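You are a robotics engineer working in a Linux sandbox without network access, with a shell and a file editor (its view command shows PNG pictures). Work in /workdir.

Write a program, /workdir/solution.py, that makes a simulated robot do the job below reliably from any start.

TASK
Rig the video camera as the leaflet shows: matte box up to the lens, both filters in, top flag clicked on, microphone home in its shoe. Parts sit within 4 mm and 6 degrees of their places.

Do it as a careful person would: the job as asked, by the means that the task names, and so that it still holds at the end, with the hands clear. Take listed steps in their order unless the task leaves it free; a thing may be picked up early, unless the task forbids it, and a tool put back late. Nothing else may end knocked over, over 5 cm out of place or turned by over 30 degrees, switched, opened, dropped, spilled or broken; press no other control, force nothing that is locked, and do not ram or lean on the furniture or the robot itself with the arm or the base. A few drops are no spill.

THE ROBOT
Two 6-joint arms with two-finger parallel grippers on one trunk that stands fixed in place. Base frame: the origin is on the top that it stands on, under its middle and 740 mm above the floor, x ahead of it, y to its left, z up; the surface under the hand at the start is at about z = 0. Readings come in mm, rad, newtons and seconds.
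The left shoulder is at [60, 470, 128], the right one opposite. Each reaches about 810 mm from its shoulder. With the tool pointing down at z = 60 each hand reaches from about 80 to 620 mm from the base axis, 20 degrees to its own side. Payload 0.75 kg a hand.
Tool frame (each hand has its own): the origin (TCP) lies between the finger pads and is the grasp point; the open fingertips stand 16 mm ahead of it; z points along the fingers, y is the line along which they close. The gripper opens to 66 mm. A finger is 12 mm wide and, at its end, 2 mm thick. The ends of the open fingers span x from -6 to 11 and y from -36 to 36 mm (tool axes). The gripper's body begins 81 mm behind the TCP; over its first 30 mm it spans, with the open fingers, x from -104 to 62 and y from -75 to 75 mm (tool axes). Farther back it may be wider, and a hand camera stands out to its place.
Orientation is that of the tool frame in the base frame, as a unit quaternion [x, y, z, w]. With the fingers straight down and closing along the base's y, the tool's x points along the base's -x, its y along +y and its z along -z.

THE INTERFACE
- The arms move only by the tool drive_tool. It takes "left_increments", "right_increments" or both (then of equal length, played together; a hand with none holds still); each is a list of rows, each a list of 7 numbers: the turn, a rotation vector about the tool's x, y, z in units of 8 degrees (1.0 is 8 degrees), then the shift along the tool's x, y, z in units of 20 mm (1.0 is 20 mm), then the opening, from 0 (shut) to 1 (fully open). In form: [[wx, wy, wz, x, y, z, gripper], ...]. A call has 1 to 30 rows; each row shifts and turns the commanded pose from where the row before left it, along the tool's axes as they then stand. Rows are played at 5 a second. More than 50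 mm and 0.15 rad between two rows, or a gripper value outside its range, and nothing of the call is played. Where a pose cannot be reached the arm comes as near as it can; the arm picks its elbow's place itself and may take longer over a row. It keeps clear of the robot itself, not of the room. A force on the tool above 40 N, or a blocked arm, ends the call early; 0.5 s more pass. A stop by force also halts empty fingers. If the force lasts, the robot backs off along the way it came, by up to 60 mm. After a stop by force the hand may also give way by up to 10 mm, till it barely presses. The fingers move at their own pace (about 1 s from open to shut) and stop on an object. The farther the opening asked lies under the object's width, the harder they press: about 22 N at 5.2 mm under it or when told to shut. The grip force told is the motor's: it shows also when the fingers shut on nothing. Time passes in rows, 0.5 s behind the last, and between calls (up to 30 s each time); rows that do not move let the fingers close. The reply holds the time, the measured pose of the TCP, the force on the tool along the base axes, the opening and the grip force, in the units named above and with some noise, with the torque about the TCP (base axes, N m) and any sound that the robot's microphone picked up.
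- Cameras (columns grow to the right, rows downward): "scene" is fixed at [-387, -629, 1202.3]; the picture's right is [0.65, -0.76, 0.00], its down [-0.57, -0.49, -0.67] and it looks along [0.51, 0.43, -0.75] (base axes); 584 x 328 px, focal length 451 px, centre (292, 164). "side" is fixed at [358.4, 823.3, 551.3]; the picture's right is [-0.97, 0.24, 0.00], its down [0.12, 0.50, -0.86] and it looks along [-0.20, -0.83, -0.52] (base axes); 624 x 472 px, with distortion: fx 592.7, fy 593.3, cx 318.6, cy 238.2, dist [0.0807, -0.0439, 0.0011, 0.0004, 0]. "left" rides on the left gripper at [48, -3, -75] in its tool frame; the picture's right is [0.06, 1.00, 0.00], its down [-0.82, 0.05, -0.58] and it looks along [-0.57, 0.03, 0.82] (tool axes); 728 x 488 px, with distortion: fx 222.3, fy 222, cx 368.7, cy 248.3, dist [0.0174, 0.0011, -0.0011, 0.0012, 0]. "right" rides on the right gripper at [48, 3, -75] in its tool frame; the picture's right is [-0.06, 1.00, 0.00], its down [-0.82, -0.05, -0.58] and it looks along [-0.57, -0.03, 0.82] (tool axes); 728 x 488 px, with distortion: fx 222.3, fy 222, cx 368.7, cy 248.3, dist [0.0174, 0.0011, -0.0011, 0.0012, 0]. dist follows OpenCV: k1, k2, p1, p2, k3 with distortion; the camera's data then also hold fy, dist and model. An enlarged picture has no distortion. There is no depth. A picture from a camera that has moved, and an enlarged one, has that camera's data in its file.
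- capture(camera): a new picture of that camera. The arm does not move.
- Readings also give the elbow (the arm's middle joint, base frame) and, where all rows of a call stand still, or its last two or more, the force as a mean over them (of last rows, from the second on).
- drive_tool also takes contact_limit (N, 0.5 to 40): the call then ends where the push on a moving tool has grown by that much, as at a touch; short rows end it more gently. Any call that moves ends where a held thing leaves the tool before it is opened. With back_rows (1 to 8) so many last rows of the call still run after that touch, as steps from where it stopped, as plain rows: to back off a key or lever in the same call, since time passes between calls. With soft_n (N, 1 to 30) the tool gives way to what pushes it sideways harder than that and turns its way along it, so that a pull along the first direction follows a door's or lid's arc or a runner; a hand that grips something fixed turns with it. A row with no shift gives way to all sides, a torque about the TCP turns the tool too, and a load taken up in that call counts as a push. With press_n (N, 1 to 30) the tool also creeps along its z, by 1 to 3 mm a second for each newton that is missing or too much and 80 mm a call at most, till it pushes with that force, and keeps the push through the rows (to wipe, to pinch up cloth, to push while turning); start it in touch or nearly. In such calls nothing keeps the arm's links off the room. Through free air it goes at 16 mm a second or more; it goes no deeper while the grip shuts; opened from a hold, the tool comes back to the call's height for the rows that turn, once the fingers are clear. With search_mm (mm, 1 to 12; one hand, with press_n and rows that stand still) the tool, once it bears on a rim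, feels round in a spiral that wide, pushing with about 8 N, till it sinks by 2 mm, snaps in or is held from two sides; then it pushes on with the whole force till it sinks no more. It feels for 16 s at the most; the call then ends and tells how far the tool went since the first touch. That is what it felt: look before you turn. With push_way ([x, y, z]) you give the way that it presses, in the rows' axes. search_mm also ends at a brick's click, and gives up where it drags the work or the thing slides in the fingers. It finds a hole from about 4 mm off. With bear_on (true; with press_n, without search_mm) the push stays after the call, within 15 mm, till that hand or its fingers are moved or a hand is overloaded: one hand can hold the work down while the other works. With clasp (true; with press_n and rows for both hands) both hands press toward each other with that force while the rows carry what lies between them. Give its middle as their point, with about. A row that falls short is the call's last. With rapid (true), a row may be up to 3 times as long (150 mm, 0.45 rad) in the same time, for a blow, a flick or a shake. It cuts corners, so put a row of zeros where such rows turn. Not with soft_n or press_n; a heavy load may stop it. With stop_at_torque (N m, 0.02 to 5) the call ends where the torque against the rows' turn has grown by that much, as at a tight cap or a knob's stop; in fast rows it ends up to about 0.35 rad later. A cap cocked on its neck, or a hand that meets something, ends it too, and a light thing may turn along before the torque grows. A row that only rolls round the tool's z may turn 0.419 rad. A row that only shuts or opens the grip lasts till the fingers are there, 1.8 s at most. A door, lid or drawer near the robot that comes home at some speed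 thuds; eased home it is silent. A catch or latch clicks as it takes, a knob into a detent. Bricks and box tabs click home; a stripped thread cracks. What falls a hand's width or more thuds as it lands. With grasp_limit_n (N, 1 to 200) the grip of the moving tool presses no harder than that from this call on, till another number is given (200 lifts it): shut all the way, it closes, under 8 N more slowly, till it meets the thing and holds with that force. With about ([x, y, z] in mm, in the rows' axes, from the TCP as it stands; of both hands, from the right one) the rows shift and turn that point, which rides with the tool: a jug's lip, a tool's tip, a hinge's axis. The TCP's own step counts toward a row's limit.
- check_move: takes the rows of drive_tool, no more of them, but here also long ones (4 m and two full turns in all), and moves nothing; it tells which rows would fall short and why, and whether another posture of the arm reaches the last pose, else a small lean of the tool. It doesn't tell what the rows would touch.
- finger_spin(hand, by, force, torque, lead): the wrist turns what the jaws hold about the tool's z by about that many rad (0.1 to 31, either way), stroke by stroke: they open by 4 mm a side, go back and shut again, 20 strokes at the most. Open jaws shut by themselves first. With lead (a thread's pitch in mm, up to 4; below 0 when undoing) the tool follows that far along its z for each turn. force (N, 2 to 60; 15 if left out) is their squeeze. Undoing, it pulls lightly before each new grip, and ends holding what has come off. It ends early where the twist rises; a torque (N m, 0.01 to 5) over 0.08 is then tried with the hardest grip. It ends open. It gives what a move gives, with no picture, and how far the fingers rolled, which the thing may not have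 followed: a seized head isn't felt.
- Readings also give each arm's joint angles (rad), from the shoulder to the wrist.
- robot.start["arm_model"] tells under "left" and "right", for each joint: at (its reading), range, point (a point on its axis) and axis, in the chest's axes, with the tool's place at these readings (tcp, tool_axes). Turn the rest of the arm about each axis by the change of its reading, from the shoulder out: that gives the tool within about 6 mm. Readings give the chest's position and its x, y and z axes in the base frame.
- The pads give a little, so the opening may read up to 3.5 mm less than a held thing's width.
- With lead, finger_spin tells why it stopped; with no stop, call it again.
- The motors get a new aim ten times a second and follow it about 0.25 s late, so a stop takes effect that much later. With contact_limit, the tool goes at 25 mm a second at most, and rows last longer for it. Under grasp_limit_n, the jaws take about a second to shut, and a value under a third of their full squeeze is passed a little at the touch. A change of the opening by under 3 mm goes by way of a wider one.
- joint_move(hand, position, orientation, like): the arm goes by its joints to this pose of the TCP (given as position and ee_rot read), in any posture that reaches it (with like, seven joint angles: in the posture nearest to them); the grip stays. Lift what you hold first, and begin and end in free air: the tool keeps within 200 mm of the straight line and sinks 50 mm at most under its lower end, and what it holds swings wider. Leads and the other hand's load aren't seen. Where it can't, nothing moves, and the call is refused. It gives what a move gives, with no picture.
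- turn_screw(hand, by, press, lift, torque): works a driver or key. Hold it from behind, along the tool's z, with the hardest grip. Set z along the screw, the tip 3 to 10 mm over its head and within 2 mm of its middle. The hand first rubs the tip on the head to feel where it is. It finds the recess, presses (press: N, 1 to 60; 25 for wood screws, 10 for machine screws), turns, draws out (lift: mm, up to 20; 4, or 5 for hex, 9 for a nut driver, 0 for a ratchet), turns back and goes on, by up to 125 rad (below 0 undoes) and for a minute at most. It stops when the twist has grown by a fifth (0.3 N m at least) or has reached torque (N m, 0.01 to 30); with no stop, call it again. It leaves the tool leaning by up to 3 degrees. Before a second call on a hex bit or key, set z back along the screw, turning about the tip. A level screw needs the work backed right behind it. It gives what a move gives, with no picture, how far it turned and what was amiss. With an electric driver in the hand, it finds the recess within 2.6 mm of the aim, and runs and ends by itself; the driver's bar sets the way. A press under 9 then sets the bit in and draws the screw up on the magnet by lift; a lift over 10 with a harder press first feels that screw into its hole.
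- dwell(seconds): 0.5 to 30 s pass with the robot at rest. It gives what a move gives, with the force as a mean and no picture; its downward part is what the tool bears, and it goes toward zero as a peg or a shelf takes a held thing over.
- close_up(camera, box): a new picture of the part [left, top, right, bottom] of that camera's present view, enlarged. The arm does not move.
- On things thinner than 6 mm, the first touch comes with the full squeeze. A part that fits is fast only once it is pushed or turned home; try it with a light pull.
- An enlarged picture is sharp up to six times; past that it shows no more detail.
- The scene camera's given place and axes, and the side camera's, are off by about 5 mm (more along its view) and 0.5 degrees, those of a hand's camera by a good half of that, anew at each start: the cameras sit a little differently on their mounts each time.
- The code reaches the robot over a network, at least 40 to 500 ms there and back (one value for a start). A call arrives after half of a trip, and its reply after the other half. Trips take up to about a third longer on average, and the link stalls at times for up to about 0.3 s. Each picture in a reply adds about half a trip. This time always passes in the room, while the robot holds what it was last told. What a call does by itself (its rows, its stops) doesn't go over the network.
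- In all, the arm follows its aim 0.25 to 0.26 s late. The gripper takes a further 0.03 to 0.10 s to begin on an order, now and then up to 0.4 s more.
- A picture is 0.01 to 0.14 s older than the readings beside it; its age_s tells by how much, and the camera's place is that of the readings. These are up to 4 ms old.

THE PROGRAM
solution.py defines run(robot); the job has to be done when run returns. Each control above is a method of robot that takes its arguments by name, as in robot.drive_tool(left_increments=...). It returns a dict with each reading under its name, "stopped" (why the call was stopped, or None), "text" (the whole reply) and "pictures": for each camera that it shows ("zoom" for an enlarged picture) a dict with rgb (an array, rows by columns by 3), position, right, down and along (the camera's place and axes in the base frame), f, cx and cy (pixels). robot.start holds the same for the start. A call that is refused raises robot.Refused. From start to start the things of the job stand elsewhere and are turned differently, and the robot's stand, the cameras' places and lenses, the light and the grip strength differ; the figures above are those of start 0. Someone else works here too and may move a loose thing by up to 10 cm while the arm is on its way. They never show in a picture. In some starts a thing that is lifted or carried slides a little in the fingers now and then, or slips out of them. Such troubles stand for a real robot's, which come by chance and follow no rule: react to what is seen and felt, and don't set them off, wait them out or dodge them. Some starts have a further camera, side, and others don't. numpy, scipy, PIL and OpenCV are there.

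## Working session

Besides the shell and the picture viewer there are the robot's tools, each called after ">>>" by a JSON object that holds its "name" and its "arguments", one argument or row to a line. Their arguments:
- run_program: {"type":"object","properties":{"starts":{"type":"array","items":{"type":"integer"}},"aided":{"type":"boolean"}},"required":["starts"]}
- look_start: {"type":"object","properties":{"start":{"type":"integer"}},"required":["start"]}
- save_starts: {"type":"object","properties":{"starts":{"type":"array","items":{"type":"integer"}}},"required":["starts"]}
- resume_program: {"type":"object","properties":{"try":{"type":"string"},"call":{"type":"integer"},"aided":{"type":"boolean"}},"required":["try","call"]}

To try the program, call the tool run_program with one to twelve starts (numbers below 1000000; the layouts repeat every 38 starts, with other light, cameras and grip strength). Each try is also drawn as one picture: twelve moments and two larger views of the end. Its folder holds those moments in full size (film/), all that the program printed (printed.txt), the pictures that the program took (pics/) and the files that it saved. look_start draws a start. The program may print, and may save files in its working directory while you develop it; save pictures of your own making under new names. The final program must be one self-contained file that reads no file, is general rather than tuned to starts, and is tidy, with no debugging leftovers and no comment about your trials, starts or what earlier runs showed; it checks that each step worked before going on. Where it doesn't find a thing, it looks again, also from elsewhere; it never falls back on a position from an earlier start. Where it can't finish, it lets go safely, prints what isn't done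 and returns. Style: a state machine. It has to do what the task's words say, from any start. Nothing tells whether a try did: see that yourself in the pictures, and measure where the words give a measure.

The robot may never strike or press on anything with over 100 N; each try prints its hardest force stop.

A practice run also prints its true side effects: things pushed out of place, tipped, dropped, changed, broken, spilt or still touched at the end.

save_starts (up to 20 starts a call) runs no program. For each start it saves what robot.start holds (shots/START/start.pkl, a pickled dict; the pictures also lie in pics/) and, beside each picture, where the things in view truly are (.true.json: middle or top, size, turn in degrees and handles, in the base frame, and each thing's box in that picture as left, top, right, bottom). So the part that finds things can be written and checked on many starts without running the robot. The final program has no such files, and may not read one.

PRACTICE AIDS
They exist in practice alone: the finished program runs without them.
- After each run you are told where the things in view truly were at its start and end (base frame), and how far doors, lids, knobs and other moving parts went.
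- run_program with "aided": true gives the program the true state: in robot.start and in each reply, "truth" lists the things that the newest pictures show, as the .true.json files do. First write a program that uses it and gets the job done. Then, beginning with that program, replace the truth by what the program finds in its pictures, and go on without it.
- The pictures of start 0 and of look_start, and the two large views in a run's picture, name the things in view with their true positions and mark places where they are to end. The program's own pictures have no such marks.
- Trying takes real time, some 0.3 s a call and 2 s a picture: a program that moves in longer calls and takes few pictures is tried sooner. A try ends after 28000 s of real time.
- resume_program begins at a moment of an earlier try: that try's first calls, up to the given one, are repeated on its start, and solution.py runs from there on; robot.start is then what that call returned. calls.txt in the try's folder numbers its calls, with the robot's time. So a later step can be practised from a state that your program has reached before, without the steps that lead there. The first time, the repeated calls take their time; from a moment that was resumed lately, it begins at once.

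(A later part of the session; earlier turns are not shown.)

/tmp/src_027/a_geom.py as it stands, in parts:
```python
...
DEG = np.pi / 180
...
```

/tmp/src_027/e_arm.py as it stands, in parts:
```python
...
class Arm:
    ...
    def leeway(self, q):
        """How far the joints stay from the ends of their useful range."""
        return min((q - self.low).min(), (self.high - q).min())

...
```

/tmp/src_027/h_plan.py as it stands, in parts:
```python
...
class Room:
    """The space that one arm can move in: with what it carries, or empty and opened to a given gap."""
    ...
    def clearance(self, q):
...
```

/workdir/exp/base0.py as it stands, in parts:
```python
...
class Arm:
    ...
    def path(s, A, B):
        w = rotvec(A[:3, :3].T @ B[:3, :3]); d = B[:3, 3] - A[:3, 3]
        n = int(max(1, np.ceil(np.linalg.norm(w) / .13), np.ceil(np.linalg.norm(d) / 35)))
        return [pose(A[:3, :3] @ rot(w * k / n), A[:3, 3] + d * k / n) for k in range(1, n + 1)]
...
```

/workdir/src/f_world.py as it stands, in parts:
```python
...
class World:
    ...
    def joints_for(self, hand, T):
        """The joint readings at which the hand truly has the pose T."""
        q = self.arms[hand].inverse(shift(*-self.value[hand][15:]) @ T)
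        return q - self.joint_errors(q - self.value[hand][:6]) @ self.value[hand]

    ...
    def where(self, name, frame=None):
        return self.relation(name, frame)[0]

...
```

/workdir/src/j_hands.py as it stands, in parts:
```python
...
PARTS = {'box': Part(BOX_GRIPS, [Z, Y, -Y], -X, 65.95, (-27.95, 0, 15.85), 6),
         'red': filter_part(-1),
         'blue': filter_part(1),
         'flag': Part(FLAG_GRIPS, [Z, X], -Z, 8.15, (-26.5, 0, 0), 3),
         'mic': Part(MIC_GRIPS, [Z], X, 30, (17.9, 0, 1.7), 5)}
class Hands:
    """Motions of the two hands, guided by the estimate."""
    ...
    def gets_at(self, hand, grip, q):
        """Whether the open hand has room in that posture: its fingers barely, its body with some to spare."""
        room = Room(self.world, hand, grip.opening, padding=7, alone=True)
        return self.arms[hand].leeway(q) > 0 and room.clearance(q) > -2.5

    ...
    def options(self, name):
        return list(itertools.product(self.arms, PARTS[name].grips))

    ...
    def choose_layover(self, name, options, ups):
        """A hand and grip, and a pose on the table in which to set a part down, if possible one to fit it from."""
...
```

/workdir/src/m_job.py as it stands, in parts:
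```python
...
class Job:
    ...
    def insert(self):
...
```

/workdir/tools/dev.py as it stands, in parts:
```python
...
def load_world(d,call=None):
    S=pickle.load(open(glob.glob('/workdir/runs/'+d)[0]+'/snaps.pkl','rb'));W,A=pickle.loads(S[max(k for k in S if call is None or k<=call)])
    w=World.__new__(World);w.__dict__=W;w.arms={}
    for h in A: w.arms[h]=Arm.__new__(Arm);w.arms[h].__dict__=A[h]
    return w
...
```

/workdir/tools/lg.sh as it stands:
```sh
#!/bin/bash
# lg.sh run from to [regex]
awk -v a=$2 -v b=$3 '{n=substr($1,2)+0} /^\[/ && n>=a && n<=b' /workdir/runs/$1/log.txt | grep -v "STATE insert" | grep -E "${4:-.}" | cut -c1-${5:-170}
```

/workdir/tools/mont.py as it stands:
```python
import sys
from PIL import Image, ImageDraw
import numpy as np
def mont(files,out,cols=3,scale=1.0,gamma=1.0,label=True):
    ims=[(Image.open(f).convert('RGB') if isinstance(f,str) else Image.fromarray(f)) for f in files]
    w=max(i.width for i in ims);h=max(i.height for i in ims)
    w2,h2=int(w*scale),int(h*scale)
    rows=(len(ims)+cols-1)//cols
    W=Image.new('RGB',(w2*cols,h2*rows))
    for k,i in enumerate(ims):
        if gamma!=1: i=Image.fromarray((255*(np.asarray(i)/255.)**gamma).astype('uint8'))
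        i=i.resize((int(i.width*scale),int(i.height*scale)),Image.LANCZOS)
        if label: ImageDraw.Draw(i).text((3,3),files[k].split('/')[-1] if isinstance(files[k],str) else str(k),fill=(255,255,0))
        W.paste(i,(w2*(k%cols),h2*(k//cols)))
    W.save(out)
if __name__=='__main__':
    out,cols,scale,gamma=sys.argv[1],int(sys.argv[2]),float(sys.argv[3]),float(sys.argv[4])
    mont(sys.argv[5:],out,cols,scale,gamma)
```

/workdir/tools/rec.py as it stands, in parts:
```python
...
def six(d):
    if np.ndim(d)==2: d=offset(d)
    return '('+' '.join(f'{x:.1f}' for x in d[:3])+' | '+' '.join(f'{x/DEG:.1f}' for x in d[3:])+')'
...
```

>>> {"name": "run_program", "arguments": {
  "starts": [145,117,116,114,115,118,119,120,122,128,139,141]
}}

```text
start 145: the program ran to its end; ended at 770 s after 377 calls; force stops 0; side effects: none; picture: runs/029_start145/film.png
truly, at the start (base frame, mm): matte box middle [320.0, -158.0, 75.0], turned 173.0 degrees; red filter middle [494.0, 243.0, 61.0], turned -81.0 degrees; blue filter middle [486.0, 291.0, 61.0], turned -81.0 degrees; orange microphone middle [246.0, 381.0, 22.0], turned -89.0 degrees; top flag middle [122.0, -325.0, 8.0], turned -155.0 degrees; video camera middle [318.0, 70.0, 88.0], turned -90.0 degrees; filter stand middle [490.0, 267.0, 15.0], turned -81.0 degrees; leaflet middle [545.0, -55.0, 133.0], turned -79.0 degrees
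truly, at the end (base frame, mm): matte box middle [318.0, -18.0, 97.0], turned -90.0 degrees; red filter middle [318.0, 2.0, 136.0], turned -90.0 degrees; blue filter middle [318.0, -11.0, 136.0], turned -90.0 degrees; orange microphone middle [318.0, 133.0, 190.0], turned -90.0 degrees; top flag middle [318.0, -62.0, 172.0], turned -90.0 degrees; video camera middle [318.0, 70.0, 88.0], turned -90.0 degrees; filter stand middle [490.0, 267.0, 15.0], turned -81.0 degrees
  [275] +Z0(239,-200,8) ? r42 lean20 >fit
The video camera is rigged.
box b0 0.1>0.2; red b0 -0.2>0.4; blue b0 0.0>1.6; flag b0 0.3>1.0; mic b0 1.0>1.2

start 117: the program ran to its end; ended at 770 s after 436 calls; force stops 0; side effects: none; picture: runs/029_start117/film.png
truly, at the start (base frame, mm): matte box middle [43.0, -241.0, 75.0], turned 163.0 degrees; red filter middle [343.0, 112.0, 61.0], turned -110.0 degrees; blue filter middle [359.0, 157.0, 61.0], turned -110.0 degrees; orange microphone middle [226.0, 289.0, 22.0], turned -54.0 degrees; top flag middle [161.0, -286.0, 8.0], turned 8.0 degrees; video camera middle [268.0, -80.0, 88.0], turned -90.0 degrees; filter stand middle [351.0, 134.0, 15.0], turned -110.0 degrees; leaflet middle [492.0, -269.0, 133.0], turned -80.0 degrees
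truly, at the end (base frame, mm): matte box middle [268.0, -168.0, 97.0], turned -90.0 degrees; red filter middle [268.0, -148.0, 136.0], turned -90.0 degrees; blue filter middle [268.0, -161.0, 136.0], turned -90.0 degrees; orange microphone middle [268.0, -17.0, 190.0], turned -90.0 degrees; top flag middle [268.0, -211.0, 172.0], turned -90.0 degrees; leaflet middle [492.0, -269.0, 133.0], turned -80.0 degrees; filter stand middle [350.0, 135.0, 15.0], turned -110.0 degrees; video camera middle [268.0, -80.0, 88.0], turned -90.0 degrees
The video camera is rigged.
box b0 0.3>0.2; red b0 1.2>2.3; box b0 1.0>0.4; blue b0 -0.6>-0.6; flag b0 1.0>0.6; mic b5 0.6>0.8

start 116: the program ran to its end; ended at 782 s after 410 calls; force stops 0; side effects: none; picture: runs/029_start116/film.png
truly, at the start (base frame, mm): matte box middle [232.0, -311.0, 75.0], turned 30.0 degrees; red filter middle [272.0, 165.0, 61.0], turned -92.0 degrees; blue filter middle [274.0, 213.0, 61.0], turned -92.0 degrees; orange microphone middle [49.0, 246.0, 22.0], turned 4.0 degrees; top flag middle [286.0, -511.0, 8.0], turned 142.0 degrees; video camera middle [218.0, -80.0, 88.0], turned -90.0 degrees; leaflet middle [481.0, -229.0, 133.0], turned -89.0 degrees; filter stand middle [273.0, 189.0, 15.0], turned -92.0 degrees
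truly, at the end (base frame, mm): matte box middle [218.0, -167.0, 97.0], turned -90.0 degrees; red filter middle [219.0, -147.0, 136.0], turned -90.0 degrees; blue filter middle [218.0, -160.0, 136.0], turned -90.0 degrees; orange microphone middle [218.0, -17.0, 190.0], turned -90.0 degrees; top flag middle [218.0, -211.0, 172.0], turned -89.0 degrees; leaflet middle [481.0, -229.0, 133.0], turned -89.0 degrees; filter stand middle [272.0, 187.0, 15.0], turned -92.0 degrees; video camera middle [218.0, -80.0, 88.0], turned -90.0 degrees
carry: the right arm was stopped on its way (stopped in row 21 (right hand): the held thing left the tool; the commanded pose is now the measured one)
  [56] +Z0(223,-268,76) ? r56 lean0 >fit
lift: stopped in row 13 (right hand): the held thing left the tool; the commanded pose is now the measured one
  [291] +Z0(289,-509,7) ? r42 lean0 >fit
The video camera is rigged.
box b0 -0.0>0.9; red b0 0.4>0.1; blue b0 -0.1>0.0; flag b0 0.1>-0.0; mic b0 -0.0>0.3

start 114: the program ran to its end; ended at 640 s after 354 calls; force stops 0; side effects: none; picture: runs/029_start114/film.png
truly, at the start (base frame, mm): matte box middle [185.0, -155.0, 75.0], turned 160.0 degrees; red filter middle [310.0, 344.0, 61.0], turned -118.0 degrees; blue filter middle [333.0, 387.0, 61.0], turned -118.0 degrees; orange microphone middle [342.0, 211.0, 22.0], turned 107.0 degrees; top flag middle [386.0, -307.0, 8.0], turned 42.0 degrees; video camera middle [218.0, 70.0, 88.0], turned -90.0 degrees; filter stand middle [322.0, 366.0, 15.0], turned -118.0 degrees; leaflet middle [498.0, 4.0, 133.0], turned -90.0 degrees
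truly, at the end (base frame, mm): matte box middle [218.0, -17.0, 97.0], turned -90.0 degrees; red filter middle [218.0, 2.0, 136.0], turned -90.0 degrees; blue filter middle [218.0, -11.0, 136.0], turned -90.0 degrees; orange microphone middle [218.0, 133.0, 190.0], turned -90.0 degrees; top flag middle [218.0, -61.0, 172.0], turned -90.0 degrees; filter stand middle [319.0, 366.0, 15.0], turned -117.0 degrees; video camera middle [218.0, 70.0, 88.0], turned -90.0 degrees
The video camera is rigged.
box b0 0.6>0.3; red b1 0.7>0.9; blue b1 -0.0>0.8; flag b0 -0.5>0.3; mic b0 0.3>0.4

start 115: the program ran to its end; ended at 648 s after 382 calls; force stops 0; side effects: none; picture: runs/029_start115/film.png
truly, at the start (base frame, mm): matte box middle [135.0, -220.0, 75.0], turned 80.0 degrees; red filter middle [469.0, 257.0, 61.0], turned -122.0 degrees; blue filter middle [494.0, 297.0, 61.0], turned -122.0 degrees; orange microphone middle [212.0, 292.0, 22.0], turned 174.0 degrees; top flag middle [312.0, -334.0, 8.0], turned 170.0 degrees; video camera middle [318.0, 70.0, 88.0], turned -90.0 degrees; filter stand middle [481.0, 277.0, 15.0], turned -122.0 degrees
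truly, at the end (base frame, mm): matte box middle [318.0, -17.0, 97.0], turned -90.0 degrees; red filter middle [318.0, 2.0, 136.0], turned -90.0 degrees; blue filter middle [318.0, -10.0, 136.0], turned -90.0 degrees; orange microphone middle [318.0, 133.0, 190.0], turned -90.0 degrees; top flag middle [318.0, -61.0, 172.0], turned -90.0 degrees; video camera middle [318.0, 70.0, 88.0], turned -90.0 degrees; filter stand middle [481.0, 277.0, 15.0], turned -122.0 degrees
The video camera is rigged.
box b0 0.2>0.5; red b0 0.6>0.8; blue b0 0.5>1.2; flag b0 0.3>0.4; mic b2 0.4>0.5

start 118: the program ran to its end; ended at 679 s after 382 calls; force stops 0; side effects: none; picture: runs/029_start118/film.png
truly, at the start (base frame, mm): matte box middle [186.0, -66.0, 75.0], turned 110.0 degrees; red filter middle [443.0, 264.0, 61.0], turned -92.0 degrees; blue filter middle [445.0, 312.0, 61.0], turned -92.0 degrees; orange microphone middle [135.0, 194.0, 22.0], turned -108.0 degrees; top flag middle [348.0, -214.0, 8.0], turned -174.0 degrees; video camera middle [318.0, 70.0, 88.0], turned -90.0 degrees; filter stand middle [444.0, 288.0, 15.0], turned -92.0 degrees
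truly, at the end (base frame, mm): matte box middle [318.0, -18.0, 97.0], turned -89.0 degrees; red filter middle [318.0, 2.0, 136.0], turned -89.0 degrees; blue filter middle [318.0, -11.0, 136.0], turned -89.0 degrees; orange microphone middle [318.0, 134.0, 190.0], turned -90.0 degrees; top flag middle [318.0, -61.0, 172.0], turned -90.0 degrees; filter stand middle [440.0, 289.0, 15.0], turned -92.0 degrees; video camera middle [318.0, 70.0, 88.0], turned -90.0 degrees
lift: stopped in row 13 (left hand): the held thing left the tool; the commanded pose is now the measured one
  [115] +Z0(440,263,60) ? l26 lean36 >fit
The video camera is rigged.
box b0 0.5>0.4; red b0 0.5>1.0; blue b0 -0.7>0.1; flag b0 -0.2>-0.0; RELOC; mic b0 -0.0>0.8

start 119: the program ran to its end; ended at 630 s after 360 calls; force stops 0; side effects: none; picture: runs/029_start119/film.png
truly, at the start (base frame, mm): matte box middle [179.0, -85.0, 75.0], turned -160.0 degrees; red filter middle [431.0, 345.0, 61.0], turned -63.0 degrees; blue filter middle [410.0, 388.0, 61.0], turned -63.0 degrees; orange microphone middle [137.0, 178.0, 22.0], turned 105.0 degrees; top flag middle [239.0, -266.0, 8.0], turned -174.0 degrees; video camera middle [318.0, 70.0, 88.0], turned -90.0 degrees; filter stand middle [421.0, 367.0, 15.0], turned -63.0 degrees
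truly, at the end (base frame, mm): matte box middle [318.0, -17.0, 97.0], turned -90.0 degrees; red filter middle [319.0, 3.0, 136.0], turned -90.0 degrees; blue filter middle [319.0, -10.0, 136.0], turned -90.0 degrees; orange microphone middle [318.0, 133.0, 190.0], turned -90.0 degrees; top flag middle [318.0, -61.0, 172.0], turned -90.0 degrees; filter stand middle [421.0, 367.0, 15.0], turned -63.0 degrees; video camera middle [318.0, 70.0, 88.0], turned -90.0 degrees
The video camera is rigged.
box b0 0.5>0.5; red b0 -0.2>0.5; blue b0 0.2>0.9; flag b0 -0.3>0.4; RELOC; mic b0 0.4>1.0

start 120: the program ran to its end; ended at 598 s after 356 calls; force stops 0; side effects: none; picture: runs/029_start120/film.png
truly, at the start (base frame, mm): matte box middle [170.0, -171.0, 75.0], turned -141.0 degrees; red filter middle [356.0, 344.0, 61.0], turned -121.0 degrees; blue filter middle [381.0, 386.0, 61.0], turned -121.0 degrees; orange microphone middle [177.0, 172.0, 22.0], turned -49.0 degrees; top flag middle [297.0, -382.0, 8.0], turned -170.0 degrees; video camera middle [318.0, 70.0, 88.0], turned -90.0 degrees; filter stand middle [368.0, 365.0, 15.0], turned -121.0 degrees; leaflet middle [555.0, 16.0, 133.0], turned -104.0 degrees
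truly, at the end (base frame, mm): matte box middle [318.0, -18.0, 97.0], turned -90.0 degrees; red filter middle [318.0, 2.0, 136.0], turned -90.0 degrees; blue filter middle [319.0, -10.0, 136.0], turned -90.0 degrees; orange microphone middle [319.0, 133.0, 190.0], turned -90.0 degrees; top flag middle [318.0, -61.0, 172.0], turned -90.0 degrees; filter stand middle [369.0, 364.0, 15.0], turned -121.0 degrees; video camera middle [318.0, 70.0, 88.0], turned -90.0 degrees
The video camera is rigged.
box b0 -0.1>0.3; red b0 1.5>2.0; blue b0 -0.9>1.0; flag b0 0.3>0.0; mic b0 0.0>0.9

start 122: the program ran to its end; ended at 833 s after 470 calls; force stops 0; side effects: none; picture: runs/029_start122/film.png
truly, at the start (base frame, mm): matte box middle [372.0, -221.0, 75.0], turned 141.0 degrees; red filter middle [280.0, 317.0, 61.0], turned -111.0 degrees; blue filter middle [298.0, 362.0, 61.0], turned -111.0 degrees; orange microphone middle [412.0, 223.0, 22.0], turned 95.0 degrees; top flag middle [171.0, -308.0, 8.0], turned 27.0 degrees; video camera middle [318.0, 70.0, 88.0], turned -90.0 degrees; filter stand middle [289.0, 340.0, 15.0], turned -111.0 degrees; leaflet middle [579.0, -22.0, 133.0], turned -85.0 degrees
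truly, at the end (base frame, mm): matte box middle [318.0, -18.0, 97.0], turned -90.0 degrees; red filter middle [318.0, 1.0, 136.0], turned -89.0 degrees; blue filter middle [318.0, -11.0, 136.0], turned -90.0 degrees; orange microphone middle [318.0, 133.0, 190.0], turned -90.0 degrees; top flag middle [318.0, -61.0, 172.0], turned -90.0 degrees; filter stand middle [285.0, 339.0, 15.0], turned -112.0 degrees; video camera middle [318.0, 70.0, 88.0], turned -90.0 degrees
lift: stopped in row 12 (right hand): the held thing left the tool; the commanded pose is now the measured one
  [62] +Z0(375,-226,75) ? r56 lean0 >fit
carry: the right arm was stopped on its way (stopped in row 6 (right hand): the held thing left the tool; the commanded pose is now the measured one)
  [99] -X0(299,-155,28) ? l21 lean30 >+Z0(320,-200,75)
  [118] +Z0(322,-200,76) ? r56 lean0 >fit
The video camera is rigged.
box b0 0.8>0.8; red b0 -0.3>0.6; blue b0 -0.3>0.4; flag b0 1.5>0.1; mic b0 0.1>1.5

start 128: the program ran to its end; ended at 1124 s after 538 calls; force stops 0; side effects: none; picture: runs/029_start128/film.png
truly, at the start (base frame, mm): matte box middle [297.0, -215.0, 75.0], turned 114.0 degrees; red filter middle [359.0, 203.0, 61.0], turned -87.0 degrees; blue filter middle [357.0, 251.0, 61.0], turned -87.0 degrees; orange microphone middle [132.0, 203.0, 22.0], turned 27.0 degrees; top flag middle [86.0, -157.0, 8.0], turned -76.0 degrees; video camera middle [268.0, 20.0, 88.0], turned -90.0 degrees; filter stand middle [358.0, 227.0, 15.0], turned -87.0 degrees; leaflet middle [509.0, -142.0, 133.0], turned -82.0 degrees
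truly, at the end (base frame, mm): matte box middle [268.0, -67.0, 97.0], turned -90.0 degrees; red filter middle [268.0, -48.0, 136.0], turned -90.0 degrees; blue filter middle [268.0, -61.0, 136.0], turned -90.0 degrees; orange microphone middle [268.0, 83.0, 190.0], turned -90.0 degrees; top flag middle [268.0, -111.0, 172.0], turned -90.0 degrees; filter stand middle [359.0, 227.0, 15.0], turned -88.0 degrees; video camera middle [268.0, 20.0, 88.0], turned -90.0 degrees; leaflet middle [509.0, -142.0, 133.0], turned -82.0 degrees
carry: the left arm was stopped on its way (stopped in row 9 (left hand): the held thing left the tool; the commanded pose is now the measured one)
  [173] +Y0(229,185,36) ? l8 lean60 >+Z0(360,400,53)
  [193] +Z0(361,398,55) ? l26 lean36 >fit
carry: the left arm was stopped on its way (stopped in row 9 (left hand): the held thing left the tool; the commanded pose is now the measured one)
  [483] +Y9(119,162,13) ? l23 lean25 >fit
The video camera is rigged.
box b0 0.8>0.8; red b0 0.5>1.2; blue b0 -0.4>0.4; flag b5 0.4>-0.3; mic b0 0.0>0.5

start 139: the program ran to its end; ended at 766 s after 376 calls; force stops 0; side effects: none; picture: runs/029_start139/film.png
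truly, at the start (base frame, mm): matte box middle [178.0, -156.0, 75.0], turned -15.0 degrees; red filter middle [501.0, 267.0, 61.0], turned -94.0 degrees; blue filter middle [504.0, 314.0, 61.0], turned -94.0 degrees; orange microphone middle [163.0, 233.0, 22.0], turned 21.0 degrees; top flag middle [325.0, -289.0, 8.0], turned -135.0 degrees; video camera middle [318.0, 70.0, 88.0], turned -90.0 degrees; filter stand middle [503.0, 290.0, 15.0], turned -94.0 degrees; leaflet middle [550.0, -33.0, 133.0], turned -82.0 degrees
truly, at the end (base frame, mm): matte box middle [318.0, -18.0, 97.0], turned -91.0 degrees; red filter middle [318.0, 2.0, 136.0], turned -91.0 degrees; blue filter middle [318.0, -11.0, 136.0], turned -91.0 degrees; orange microphone middle [318.0, 133.0, 190.0], turned -90.0 degrees; top flag middle [318.0, -61.0, 172.0], turned -90.0 degrees; video camera middle [318.0, 70.0, 88.0], turned -90.0 degrees; filter stand middle [503.0, 290.0, 15.0], turned -94.0 degrees
The video camera is rigged.
box b0 0.1>2.1; box b0 0.3>0.1; red b0 0.0>0.9; blue b0 -0.3>0.3; flag b0 1.0>-0.2; RELOC; mic b0 -0.2>0.8

start 141: the program ran to its end; ended at 659 s after 396 calls; force stops 0; side effects: none; picture: runs/029_start141/film.png
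truly, at the start (base frame, mm): matte box middle [306.0, -266.0, 75.0], turned -72.0 degrees; red filter middle [343.0, 164.0, 61.0], turned -68.0 degrees; blue filter middle [325.0, 208.0, 61.0], turned -68.0 degrees; orange microphone middle [464.0, 103.0, 22.0], turned -149.0 degrees; top flag middle [75.0, -255.0, 8.0], turned 177.0 degrees; video camera middle [318.0, -30.0, 88.0], turned -90.0 degrees; filter stand middle [334.0, 186.0, 15.0], turned -68.0 degrees; leaflet middle [600.0, -168.0, 133.0], turned -90.0 degrees
truly, at the end (base frame, mm): matte box middle [318.0, -117.0, 97.0], turned -90.0 degrees; red filter middle [319.0, -98.0, 136.0], turned -90.0 degrees; blue filter middle [318.0, -111.0, 136.0], turned -90.0 degrees; orange microphone middle [318.0, 33.0, 190.0], turned -90.0 degrees; top flag middle [318.0, -161.0, 172.0], turned -90.0 degrees; filter stand middle [336.0, 185.0, 15.0], turned -67.0 degrees; video camera middle [318.0, -30.0, 88.0], turned -90.0 degrees
The video camera is rigged.
box b0 0.2>0.2; red b0 0.6>1.5; blue b0 0.4>1.2; flag b0 0.9>2.9; flag b0 0.3>0.3; mic b0 0.3>0.3
```

```bash
cd /workdir; cp -r src /tmp/src_029; for s in 71 22 54; do grep -m1 -B30 "no way to grip" runs/026_start$s/log.txt | grep -E "HUNCH|SETBACK" | cut -c1-150| tail -3; done
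```

```text
[286 549s] HUNCH left eye blue [414. 251.  10.] 0.89,0.93,1.00,n459:5/1/-3 0.86,1.00,1.00,n157!:39/-72/-91 0.80,0.91,1.00,n454:5/1/179 0.80,0.75,1.00,
[289 558s] HUNCH left eye blue [391. 238.  12.] 0.93,1.00,1.00,n149!:52/72/94 0.95,0.99,0.87,n79!:112/-36/96 0.88,1.00,1.00,n105!:40/-49/94 0.88,1.00,
[294 565s] SETBACK there is no way to grip the blue filter and set it down better
[125 230s] HUNCH left eye red [487. 142.  37.] 0.93,1.00,1.00,n139!:16/-63/-180 0.92,1.00,1.00,n135!:20/-60/0 0.90,1.00,1.00,n133!:17/-9/-180 0.86,1.0
[128 237s] HUNCH left eye red [521. 122.  39.] 0.95,1.00,1.00,n99!:96/-46/-180 0.92,1.00,1.00,n110!:111/48/-180 0.92,0.88,1.00,n446:3/-0/1 0.92,0.88,1
[133 247s] SETBACK there is no way to grip the red filter and set it down better
[440 1186s] HUNCH left eye red [404. 207.   7.] 0.96,1.00,0.99,n185!:61/50/63 0.90,1.00,1.00,n80!:45/-53/63 0.89,1.00,0.99,n128!:55/50/-117 0.90,1.00,
[443 1198s] HUNCH left eye red [401. 200.  13.] 0.80,0.84,0.79,n247!:10/0/1 0.77,0.87,0.79,n135!:15/2/-116 0.74,0.93,0.77,n243:28/-4/177 0.74,0.93,0.7
[448 1209s] SETBACK there is no way to grip the red filter and set it down better
```

```bash
cd /workdir; python3 tools/ov.py 026_start71 2 0.6 286r 289r; cp view/a.png view/b.png; python3 tools/ov.py 026_start22 2 0.6 125r 128r; cp view/a.png view/c.png; python3 tools/ov.py 026_start54 2 0.6 440r 443r; python3 tools/mont.py view/a.png 1 1 1 view/b.png view/c.png view/a.png; cat > /tmp/t.py <<'E'
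import sys;sys.path.insert(0,'/workdir/tools')
from rec import *
for d,c,name in (('026_start71',294,'blue'),('026_start22',133,'red'),('026_start54',448,'red')):
    w=load_world(d,c);H=Hands(w,None);here=w.where(name)
    print(d,six(here),six(w.where('leaflet')),six(w.where('stand')))
    C=collections.Counter()
    for hand,g in H.options(name):
        if (here@g.pose)[2,2]<0:
            q=w.joints_for(hand,here@g.pose)
            if w.arms[hand].leeway(q)>0:
                a=Room(w,hand,g.opening,alone=True).clearance(q)
                if a>-6: print(' ',hand,g.width,round(np.arccos(-(here@g.pose)[2,2])/DEG),round(a,1),H.gets_at(hand,g,q),end=';')
    print()
    try: print(H.choose_layover(name,H.options(name),PARTS[name].ups)[1][:3,3])
    except Setback as e: print(e)
E
python3 /tmp/t.py | cut -c1-1500; cat tools/chain.py
```

```text
026_start71 (436.8 263.0 3.9 | 101.9 25.8 -119.0) (517.3 -2.0 0.9 | -0.1 0.1 -89.2) (501.0 315.8 -0.6 | 0.0 -0.1 -105.3)
  left 26 27 -3.4 False;  left 26 23 0.3 False;  left 26 19 -6.0 False;
there is no way to grip the blue filter and set it down better
026_start22 (467.7 112.9 35.9 | -73.7 61.0 -61.7) (513.6 -163.8 0.4 | -0.0 0.0 -91.0) (467.7 288.2 0.3 | 0.1 -0.1 -63.8)
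  left 8 0 2.8 False;  left 8 15 -4.4 False;  left 8 30 1.5 False;  left 8 15 7.7 False;  left 8 30 8.0 True;  left 8 30 2.8 False;  left 8 45 -1.0 False;  left 8 45 -3.8 False;  left 8 15 -5.6 False;  left 8 0 1.4 False;  left 8 0 1.4 False;  left 8 15 -4.6 False;
there is no way to grip the red filter and set it down better
026_start54 (422.9 248.0 6.7 | 48.8 -78.4 51.3) (375.7 -13.6 0.6 | -0.2 0.1 -89.7) (266.7 321.8 -0.5 | 0.1 0.0 -67.1)

there is no way to grip the red filter and set it down better
# chain.py name seed n : offline regrasp chains from random fallen poses
import sys;sys.path.insert(0,'/workdir/tools')
from dev import *
name=sys.argv[1];rnd=np.random.default_rng(int(sys.argv[2]))
def desc(T): 
    u=T[2,:3];k=abs(u).argmax();m=apply(T,SHAPES[name].middle)
    return '%s%s(%.0f,%.0f,%.0f)'%('+-'[int(u[k]<0)],'XYZ'[k],*m)
def fall(w):
    sh=SHAPES[name];others=[(SHAPES[n],w.where(n)) for n in w.things() if n!=name]+[(TRUNK,np.eye(4))]+[(PEDESTAL,shift(*a.shoulder)) for a in w.arms.values()]
    H=Hands(w,None)
    while 1:
        s=rnd.uniform()**2;p=(1-s)*w.where(name)[:2,3]+s*H.home(name)[:2,3]+rnd.normal(0,50,2)
        ups={'red':[X,-X],'blue':[X,-X],'flag':[Z,unit([-.26,0,-1]),-Z],'mic':[unit([0,1,.1]),unit([0,-1,.1]),Z],'box':[X,-X,Y,-Y,Z]}[name]
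        T=turn(rnd.uniform(0,7)*Z)@sh.resting(ups[rnd.integers(len(ups))]);T=shift(*(p-apply(T,sh.middle)[:2]))@T
        if all(separation(sh,T,*o,5)>0 for o in others): return T
        if name in IN_STAND:
            S=w.where('stand');l=apply(inv(S),[*p,0]);k=abs(l[:2]).argmax();out=S[:3,k]*np.sign(l[k])
            if abs(l[k])<50: T=shift(z=30)@T
            else:
                P=apply(T,sh.points);foot=P[(P@out).argmax()]*[1,1,0]
                for a in range(0,80,2):
                    U=shift(*foot)@turn(a*DEG*np.cross(Z,out))@shift(*-foot)@T
                    if separation(sh,U,SHAPES['stand'],S,5)>0: break
                T=U
            if all(separation(sh,T,*o,5)>-.2 for o in others): return T
ok=0
for i in range(int(sys.argv[3])):
    s=int(rnd.integers(38));w,v=true_world(s);H=Hands(w,v)
    for h,a in w.arms.items(): a.q=H.lookout(h)
    for n in PARTS:
        if n==name: break
        w.put(n,PLACES[n][1],spread6(1,1),PLACES[n][0])
    T=fall(w);w.put(name,T,spread6(1,1));o=[desc(T)];t=time.time()
    opts=list(itertools.product(w.arms,PARTS[name].grips))
    for k in range(4):
        c=H.choose_grip(name,opts)
        if c: o.append('FIT %s lean%.0f'%(c[0][0],np.arccos(-c[1].pose[2,2])/DEG));ok+=1;break
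        try: c,T=H.choose_layover(name,opts,PARTS[name].ups)
        except Setback: o.append('NOWAY');break
        o.append('%s%.0f>'%(c[0][0],c[1].width)+desc(T));w.put(name,T,spread6(1,1))
    print(i,s,*o,'%.0fs'%(time.time()-t),flush=True)
print(ok)
```

View /workdir/view/a.png

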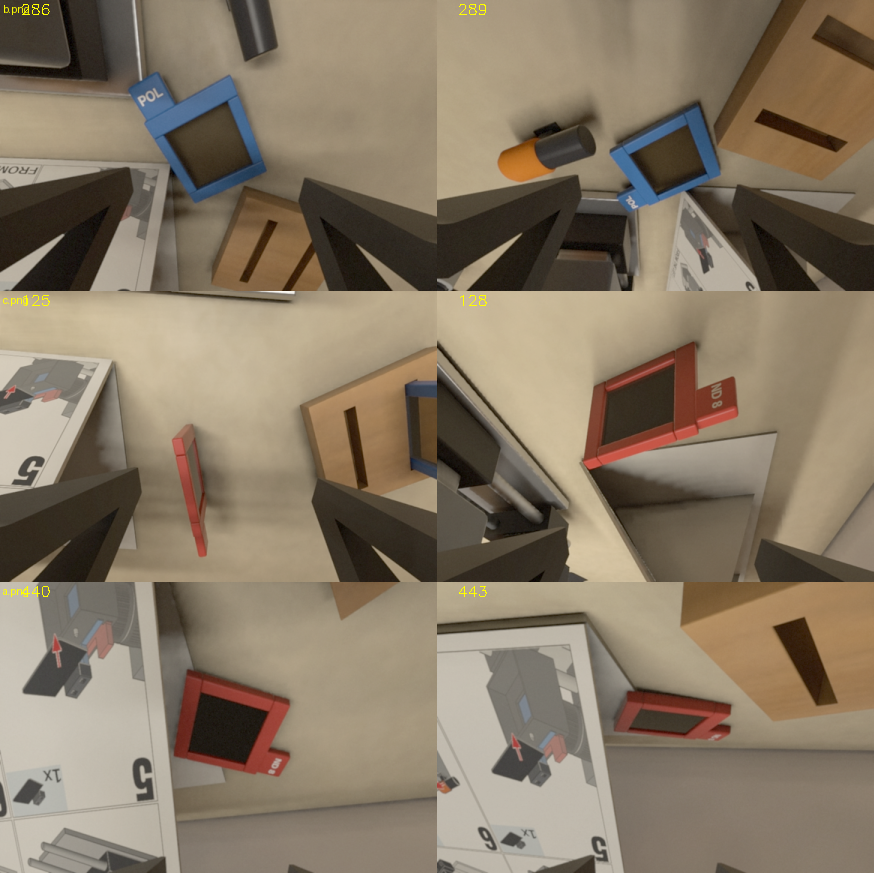

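```bash
cd /workdir; grep -E "SETBACK|PLAN|relocate" runs/026_start34/log.txt | cut -c1-130 | head -48
```

```text
[38 47s] PLAN [38] +Z0(323,-215,75) 1/0/-0 r56 lean0 >fit
[99 184s] PLAN [99] +Z0(252,300,61) 1/0/0 l26 lean40 >fit
[127 251s] PLAN [127] -X22(244,236,21) 2/-0/0 l26 lean55 >+Z0(120,-160,53)
[148 310s] PLAN [148] +Z0(119,-161,51) 5/0/-0 r26 lean24 >fit
[183 391s] PLAN [183] +Y4(252,-151,34) 4/-1/-179 r8 lean44 >+Z0(120,-160,53)
[185 397s] STATE relocate red
[190 410s] PLAN [190] +Y4(252,-167,34) 14/-1/-180 r8 lean29 >+Z0(120,-160,53)
[196 424s] STATE relocate red
[201 436s] PLAN [201] +Y3(247,-162,34) 10/0/-180 r8 lean45 >+Z0(120,-160,53)
[207 452s] STATE relocate red
[212 467s] PLAN [212] +Y2(247,-161,34) 8/0/-179 r8 lean30 >+Z0(120,-160,53)
[218 481s] STATE relocate red
[223 494s] PLAN [223] +Y2(247,-160,34) 7/0/-179 r8 lean45 >+Z0(120,-160,53)
[229 510s] STATE relocate red
[234 524s] PLAN [234] +Y2(247,-159,34) 7/0/-179 r8 lean45 >+Z0(120,-160,53)
[248 562s] SETBACK stopped in row 26 (right hand): the force on the tool passed its limit at 43 N (the readings are from after the
[255 579s] SETBACK stopped in row 29 (right hand): the force on the tool passed its limit at 41 N (the readings are from after the
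[267 610s] PLAN [267] +Z4(123,-157,77) 29/4/-172 r26 lean28 >fit
[274 627s] SETBACK the red filter is not held as it should be
[289 663s] PLAN [289] +Z0(113,-145,53) 3/0/1 r26 lean24 >fit
[362 821s] PLAN [362] +Z0(277,343,62) 2/0/0 l26 lean48 >fit
[394 908s] SETBACK there is no way to grip the blue filter and set it down better
[408 952s] PLAN [408] +X0(413,78,3) 3/0/-162 l26 lean42 >+X0(80,160,4)
[432 1018s] PLAN [432] +X0(86,160,2) 4/-0/-106 l26 lean10 >+Z0(400,440,53)
[457 1084s] PLAN [457] +Z0(404,437,52) 70/-90/177 l26 lean32 >fit
[459 1089s] STATE relocate blue
[474 1141s] PLAN [474] +X0(413,491,5) 4/-0/168 l26 lean2 >+X0(120,-160,4)
[500 1217s] PLAN [500] +X0(129,-160,8) 8/0/-148 r26 lean22 >fit
[533 1298s] PLAN [533] +X1(116,-175,3) 3/0/175 r26 lean22 >fit
[599 1436s] PLAN [599] +Z0(260,-371,8) 4/0/1 r42 lean0 >fit
[603 1444s] STATE relocate flag
[610 1457s] PLAN [610] +Z0(341,-334,8) 6/0/-0 r42 lean0 >fit
[640 1534s] PLAN [640] +Z0(319,-171,7) 4/0/1 r42 lean12 >fit
[694 1655s] PLAN [694] +Z0(411,203,22) 2/0/1 l23 lean0 >fit
[741 1782s] PLAN [741] -Y9(355,234,13) 2/-1/1 l23 lean9 >fit
[774 1852s] SETBACK stopped in row 19 (left hand): the held thing left the tool; the commanded pose is now the measured one
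[796 1920s] PLAN [796] -Y8(408,180,13) 4/-0/0 l23 lean9 >fit
[834 2003s] SETBACK stopped in row 23 (left hand): the held thing left the tool; the commanded pose is now the measured one
[854 2070s] PLAN [854] +Z30(275,108,191) 5/30/0 l23 lean32 >fit
[1091 2576s] SETBACK the microphone does not go in
[1330 3091s] SETBACK the microphone does not go in
[1541 3531s] SETBACK the microphone does not go in
[1753 3986s] SETBACK the microphone does not go in
[1973 4490s] SETBACK the microphone does not go in
[2194 5022s] SETBACK the microphone does not go in
[2415 5557s] SETBACK the microphone does not go in
[2637 6164s] SETBACK the microphone does not go in
[2862 6834s] SETBACK the microphone does not go in
```

```bash
cd /workdir; tools/lg.sh 026_start34 834 900 "HUNCH|mic q|err" | cut -c1-200 | head -40; python3 tools/ov.py 026_start34 3 0.7 $(tools/lg.sh 026_start34 834 860 HUNCH | cut -c2-4 | sed 's/$/r/') 856 876 877 878
```

```text
[841 2022s] HUNCH left eye mic [266. 107. 185.] 0.88,0.77,1.00,n194:3/16/-0 0.88,0.74,1.00,n183:3/4/-0 0.88,0.74,0.97,n186:2/2/-0 0.88,0.74,0.97,n182:2/0/-0 0.85,0.74,1.0
[844 2037s] HUNCH left eye mic [269. 108. 190.] 0.94,0.70,1.00,n163:4/30/-1 0.94,0.69,1.00,n161:8/60/-1 0.94,0.71,0.99,n167:3/22/-1 0.92,0.70,1.00,n165:8/56/-1 0.85,0.75,
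[847 2049s] HUNCH left eye mic [275. 106. 192.] 0.95,0.77,1.00,n144:5/30/-0 0.95,0.77,1.00,n145:5/30/-0 0.95,0.76,0.96,n161:3/0/-0 0.95,0.76,0.96,n161:3/0/-0 0.95,0.76,0.
[856 2074s]   fit left mic q0.91 n185 s2 (1.4 1.1 -0.1 | 0.2 -0.2 -0.3) 
[858 2079s]   fit left mic q0.94 n169 s1 (0.3 0.4 -0.4 | 0.1 -0.1 -0.1) 
[860 2084s]   fit left mic q0.94 n160 s0 (-0.0 0.3 -0.2 | 0.1 -0.0 -0.1) 
[864 2090s]   fit left mic q0.91 n146 s1 (1.3 -0.3 0.1 | 0.3 1.4 2.2) 
[866 2095s]   fit left mic q0.91 n173 s2 (-0.7 -0.4 -1.2 | 0.0 5.1 -2.0) 
[869 2100s]   fit left mic q0.90 n171 s0 (0.0 -0.0 -0.1 | 0.0 -0.2 0.1) 
[870 2100s]   fit left mic q0.96 n112 s1 (-0.1 -0.0 0.2 | -0.0 0.4 0.1) 
[872 2104s]   fit left mic q0.90 n175 s0 (-0.0 1.3 0.1 | 9.1 -0.0 -0.0) 
[873 2104s]   fit left mic q0.95 n118 s1 (-0.1 -0.1 0.2 | -0.3 0.3 0.0) 
[875 2108s]   fit left mic q0.93 n163 s0 (-0.0 -0.0 0.0 | 0.0 -0.0 0.0) 
[876 2108s]   fit left mic q0.98 n109 s1 (-0.1 0.1 0.3 | -0.0 0.4 -0.1) 
[878 2115s]   fit left mic q0.97 n111 s1 (-0.2 0.1 0.4 | 0.4 0.6 -0.1) 
[879 2115s]   fit right mic q0.55 n149 s3 (0.3 0.9 0.2 | 0.2 0.6 -0.1) 
[879 2115s]   fit right mic q0.56 n143 s0 (0.6 0.8 0.3 | 0.5 0.7 0.2) WIDE
[879 2115s]  err d-17.3 (-47.3 -3.0 15.2 | 1.3 0.4 -0.4) grip (-1.8 -1.2 0.7 | -9.1 7.6 -2.1) b0 lag0.0
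[881 2121s]   fit left mic q0.96 n127 s0 (-0.1 0.0 0.3 | -0.1 0.2 -0.1) 
[882 2121s]   fit right mic q0.65 n153 s1 (0.0 0.4 -0.3 | 0.5 -0.1 0.1) 
[882 2121s]   fit right mic q0.63 n155 s0 (-0.7 0.4 -0.0 | 0.8 0.4 0.1) WIDE
[882 2121s]  err d-2.1 (-32.1 -1.7 1.6 | 0.0 -0.6 0.1) grip (-1.8 -1.2 0.8 | -9.2 7.5 -2.2) b0 lag0.0
[891 2143s]   fit left mic q0.90 n133 s1 (-0.1 0.0 0.3 | -0.4 0.4 -0.3) 
[892 2143s]   fit right mic q0.65 n153 s2 (0.1 0.3 -0.3 | 0.5 -0.5 0.0) 
[892 2143s]  err d2.0 (-28.0 -3.3 1.5 | -0.3 -0.3 -0.6) grip (-1.8 -1.1 0.8 | -9.1 7.5 -2.4) b0 lag2.4
[894 2147s]   fit left mic q0.98 n127 s0 (-0.1 -0.0 0.2 | -0.3 0.4 0.0) 
[895 2147s]   fit right mic q0.71 n140 s2 (-0.0 0.3 -0.0 | 0.6 -0.2 -0.2) 
[895 2147s]  err d-5.8 (-35.8 0.8 -1.0 | -0.2 0.1 0.3) grip (-1.8 -1.1 0.9 | -9.1 7.6 -2.4) b1 lag0.0
no picture 877
```

View /workdir/view/a.png

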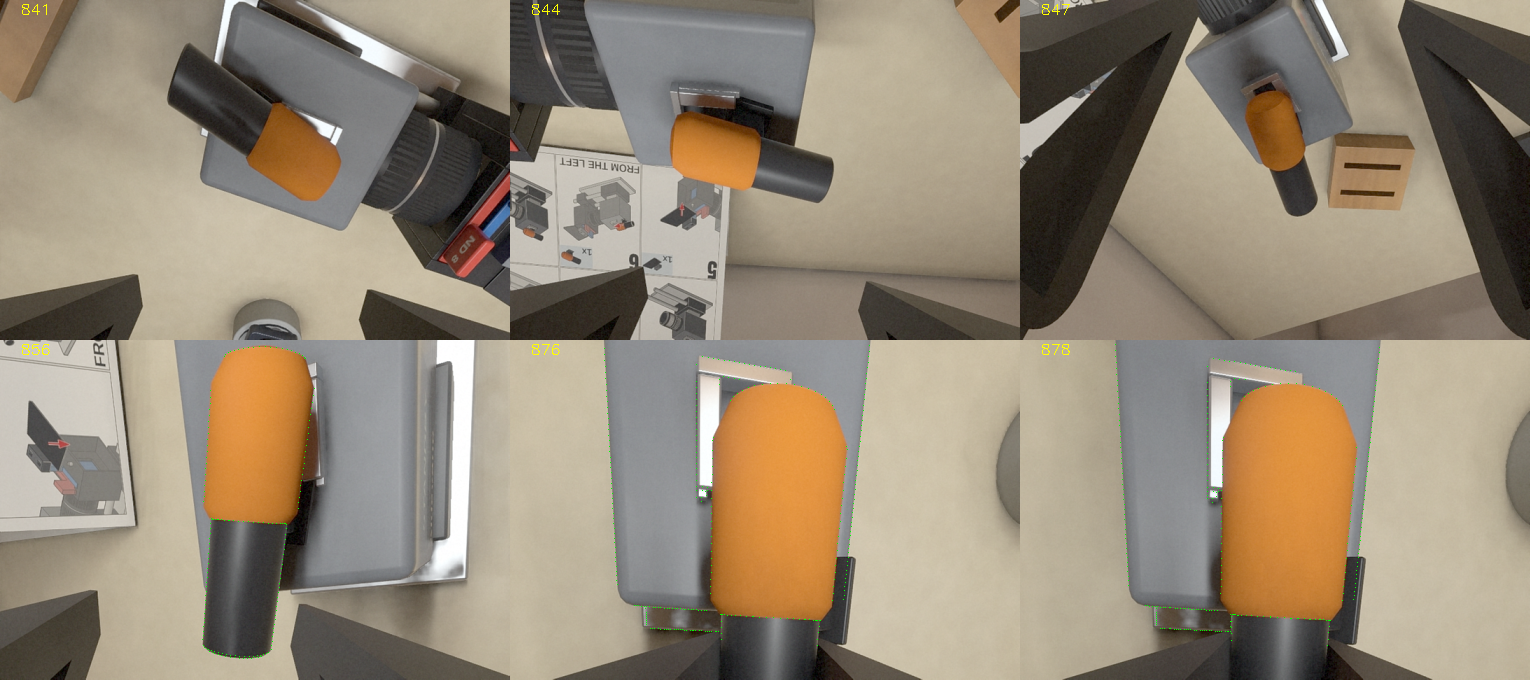

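```bash
cd /workdir; grep HUNCH runs/026_start12/log.txt | cut -c1-220 | head -14;  python3 tools/ov.py 026_start12 3 0.7 $(grep HUNCH runs/026_start12/log.txt | cut -c2-4 | sed -n 1,9p)
```

```text
[122 216s] HUNCH left eye red [279. 183.  37.] 0.78,0.88,0.73,n255!:26/106/180 0.77,0.93,0.74,n256!:26/106/-0 0.66,0.52,0.26,n55:29/-35/0 0.62,0.86,0.37,n97!:64/52/179 0.77,0.76,0.03,n12!:71/64/24
[127 228s] HUNCH left eye red [303. 330.   4.]
[131 234s] HUNCH left eye red [379. 168.   4.]
[143 260s] HUNCH left eye red [306. 437.   4.]
[159 300s] HUNCH left eye red [276. 127.  53.] 0.76,0.87,0.89,n76:43/-29/1 0.62,0.58,0.73,n165!:47/59/0 0.57,0.71,0.82,n162!:46/136/-100 0.54,0.63,1.00,n98!:46/-29/79 0.43,0.38,0.66,n171!:49/-22/80
[162 307s] HUNCH left eye red [277. 183.  36.] 0.79,0.79,0.52,n109:28/-36/1 0.87,0.94,0.26,n45!:47/-33/0 0.66,0.93,0.90,n325!:25/106/178 0.64,0.96,0.94,n329!:24/107/-2 0.68,0.51,0.57,n127!:41/141/-179
[165 316s] HUNCH left eye red [267. 235.  57.] 0.77,0.90,0.81,n116!:110/-2/143 0.79,0.98,0.71,n93!:112/88/144 0.72,0.96,0.86,n151!:104/106/143 0.68,0.94,0.87,n429!:23/107/180 0.63,0.99,0.71,n152!:111/106/-37
[169 331s] HUNCH left eye red [279. 183.  37.] 0.83,0.95,0.51,n68!:101/-10/59 0.82,0.95,0.49,n71!:98/14/-120 0.75,0.98,0.61,n37!:93/-15/58 0.78,0.88,0.41,n37!:95/-15/-121 0.68,0.86,0.82,n87:55/-32/1
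[172 340s] HUNCH left eye red [285. 186.  22.] 0.80,0.94,0.66,n264!:24/106/3 0.79,0.96,0.57,n214!:24/107/-177 0.75,0.60,0.75,n166!:51/114/-104 0.71,0.96,0.89,n98!:43/141/91 0.73,0.87,0.62,n112!:45/1/1
[187 370s] HUNCH left eye red [238. 211.  53.] 0.72,0.14,0.68,n210:29/-34/-1 0.26,0.03,0.53,n143:31/-35/0
[190 378s] HUNCH left eye red [308. 409.   4.]
[204 411s] HUNCH left eye red [299. 251.  53.] 0.81,0.26,0.37,n85:26/-33/-0 0.74,0.31,0.59,n180!:17/140/1 0.72,0.45,0.63,n190:20/137/-178 0.59,0.02,0.86,n312:21/-14/5 0.76,0.07,0.09,n22!:25/24/159
[215 432s] HUNCH left eye red [279. 183.  48.] 0.76,0.16,0.55,n192:26/-33/1 0.34,0.03,0.60,n192:18/-32/-0
[220 441s] HUNCH left eye red [257. 290.  37.] 0.70,0.24,0.39,n114:22/-31/5
```

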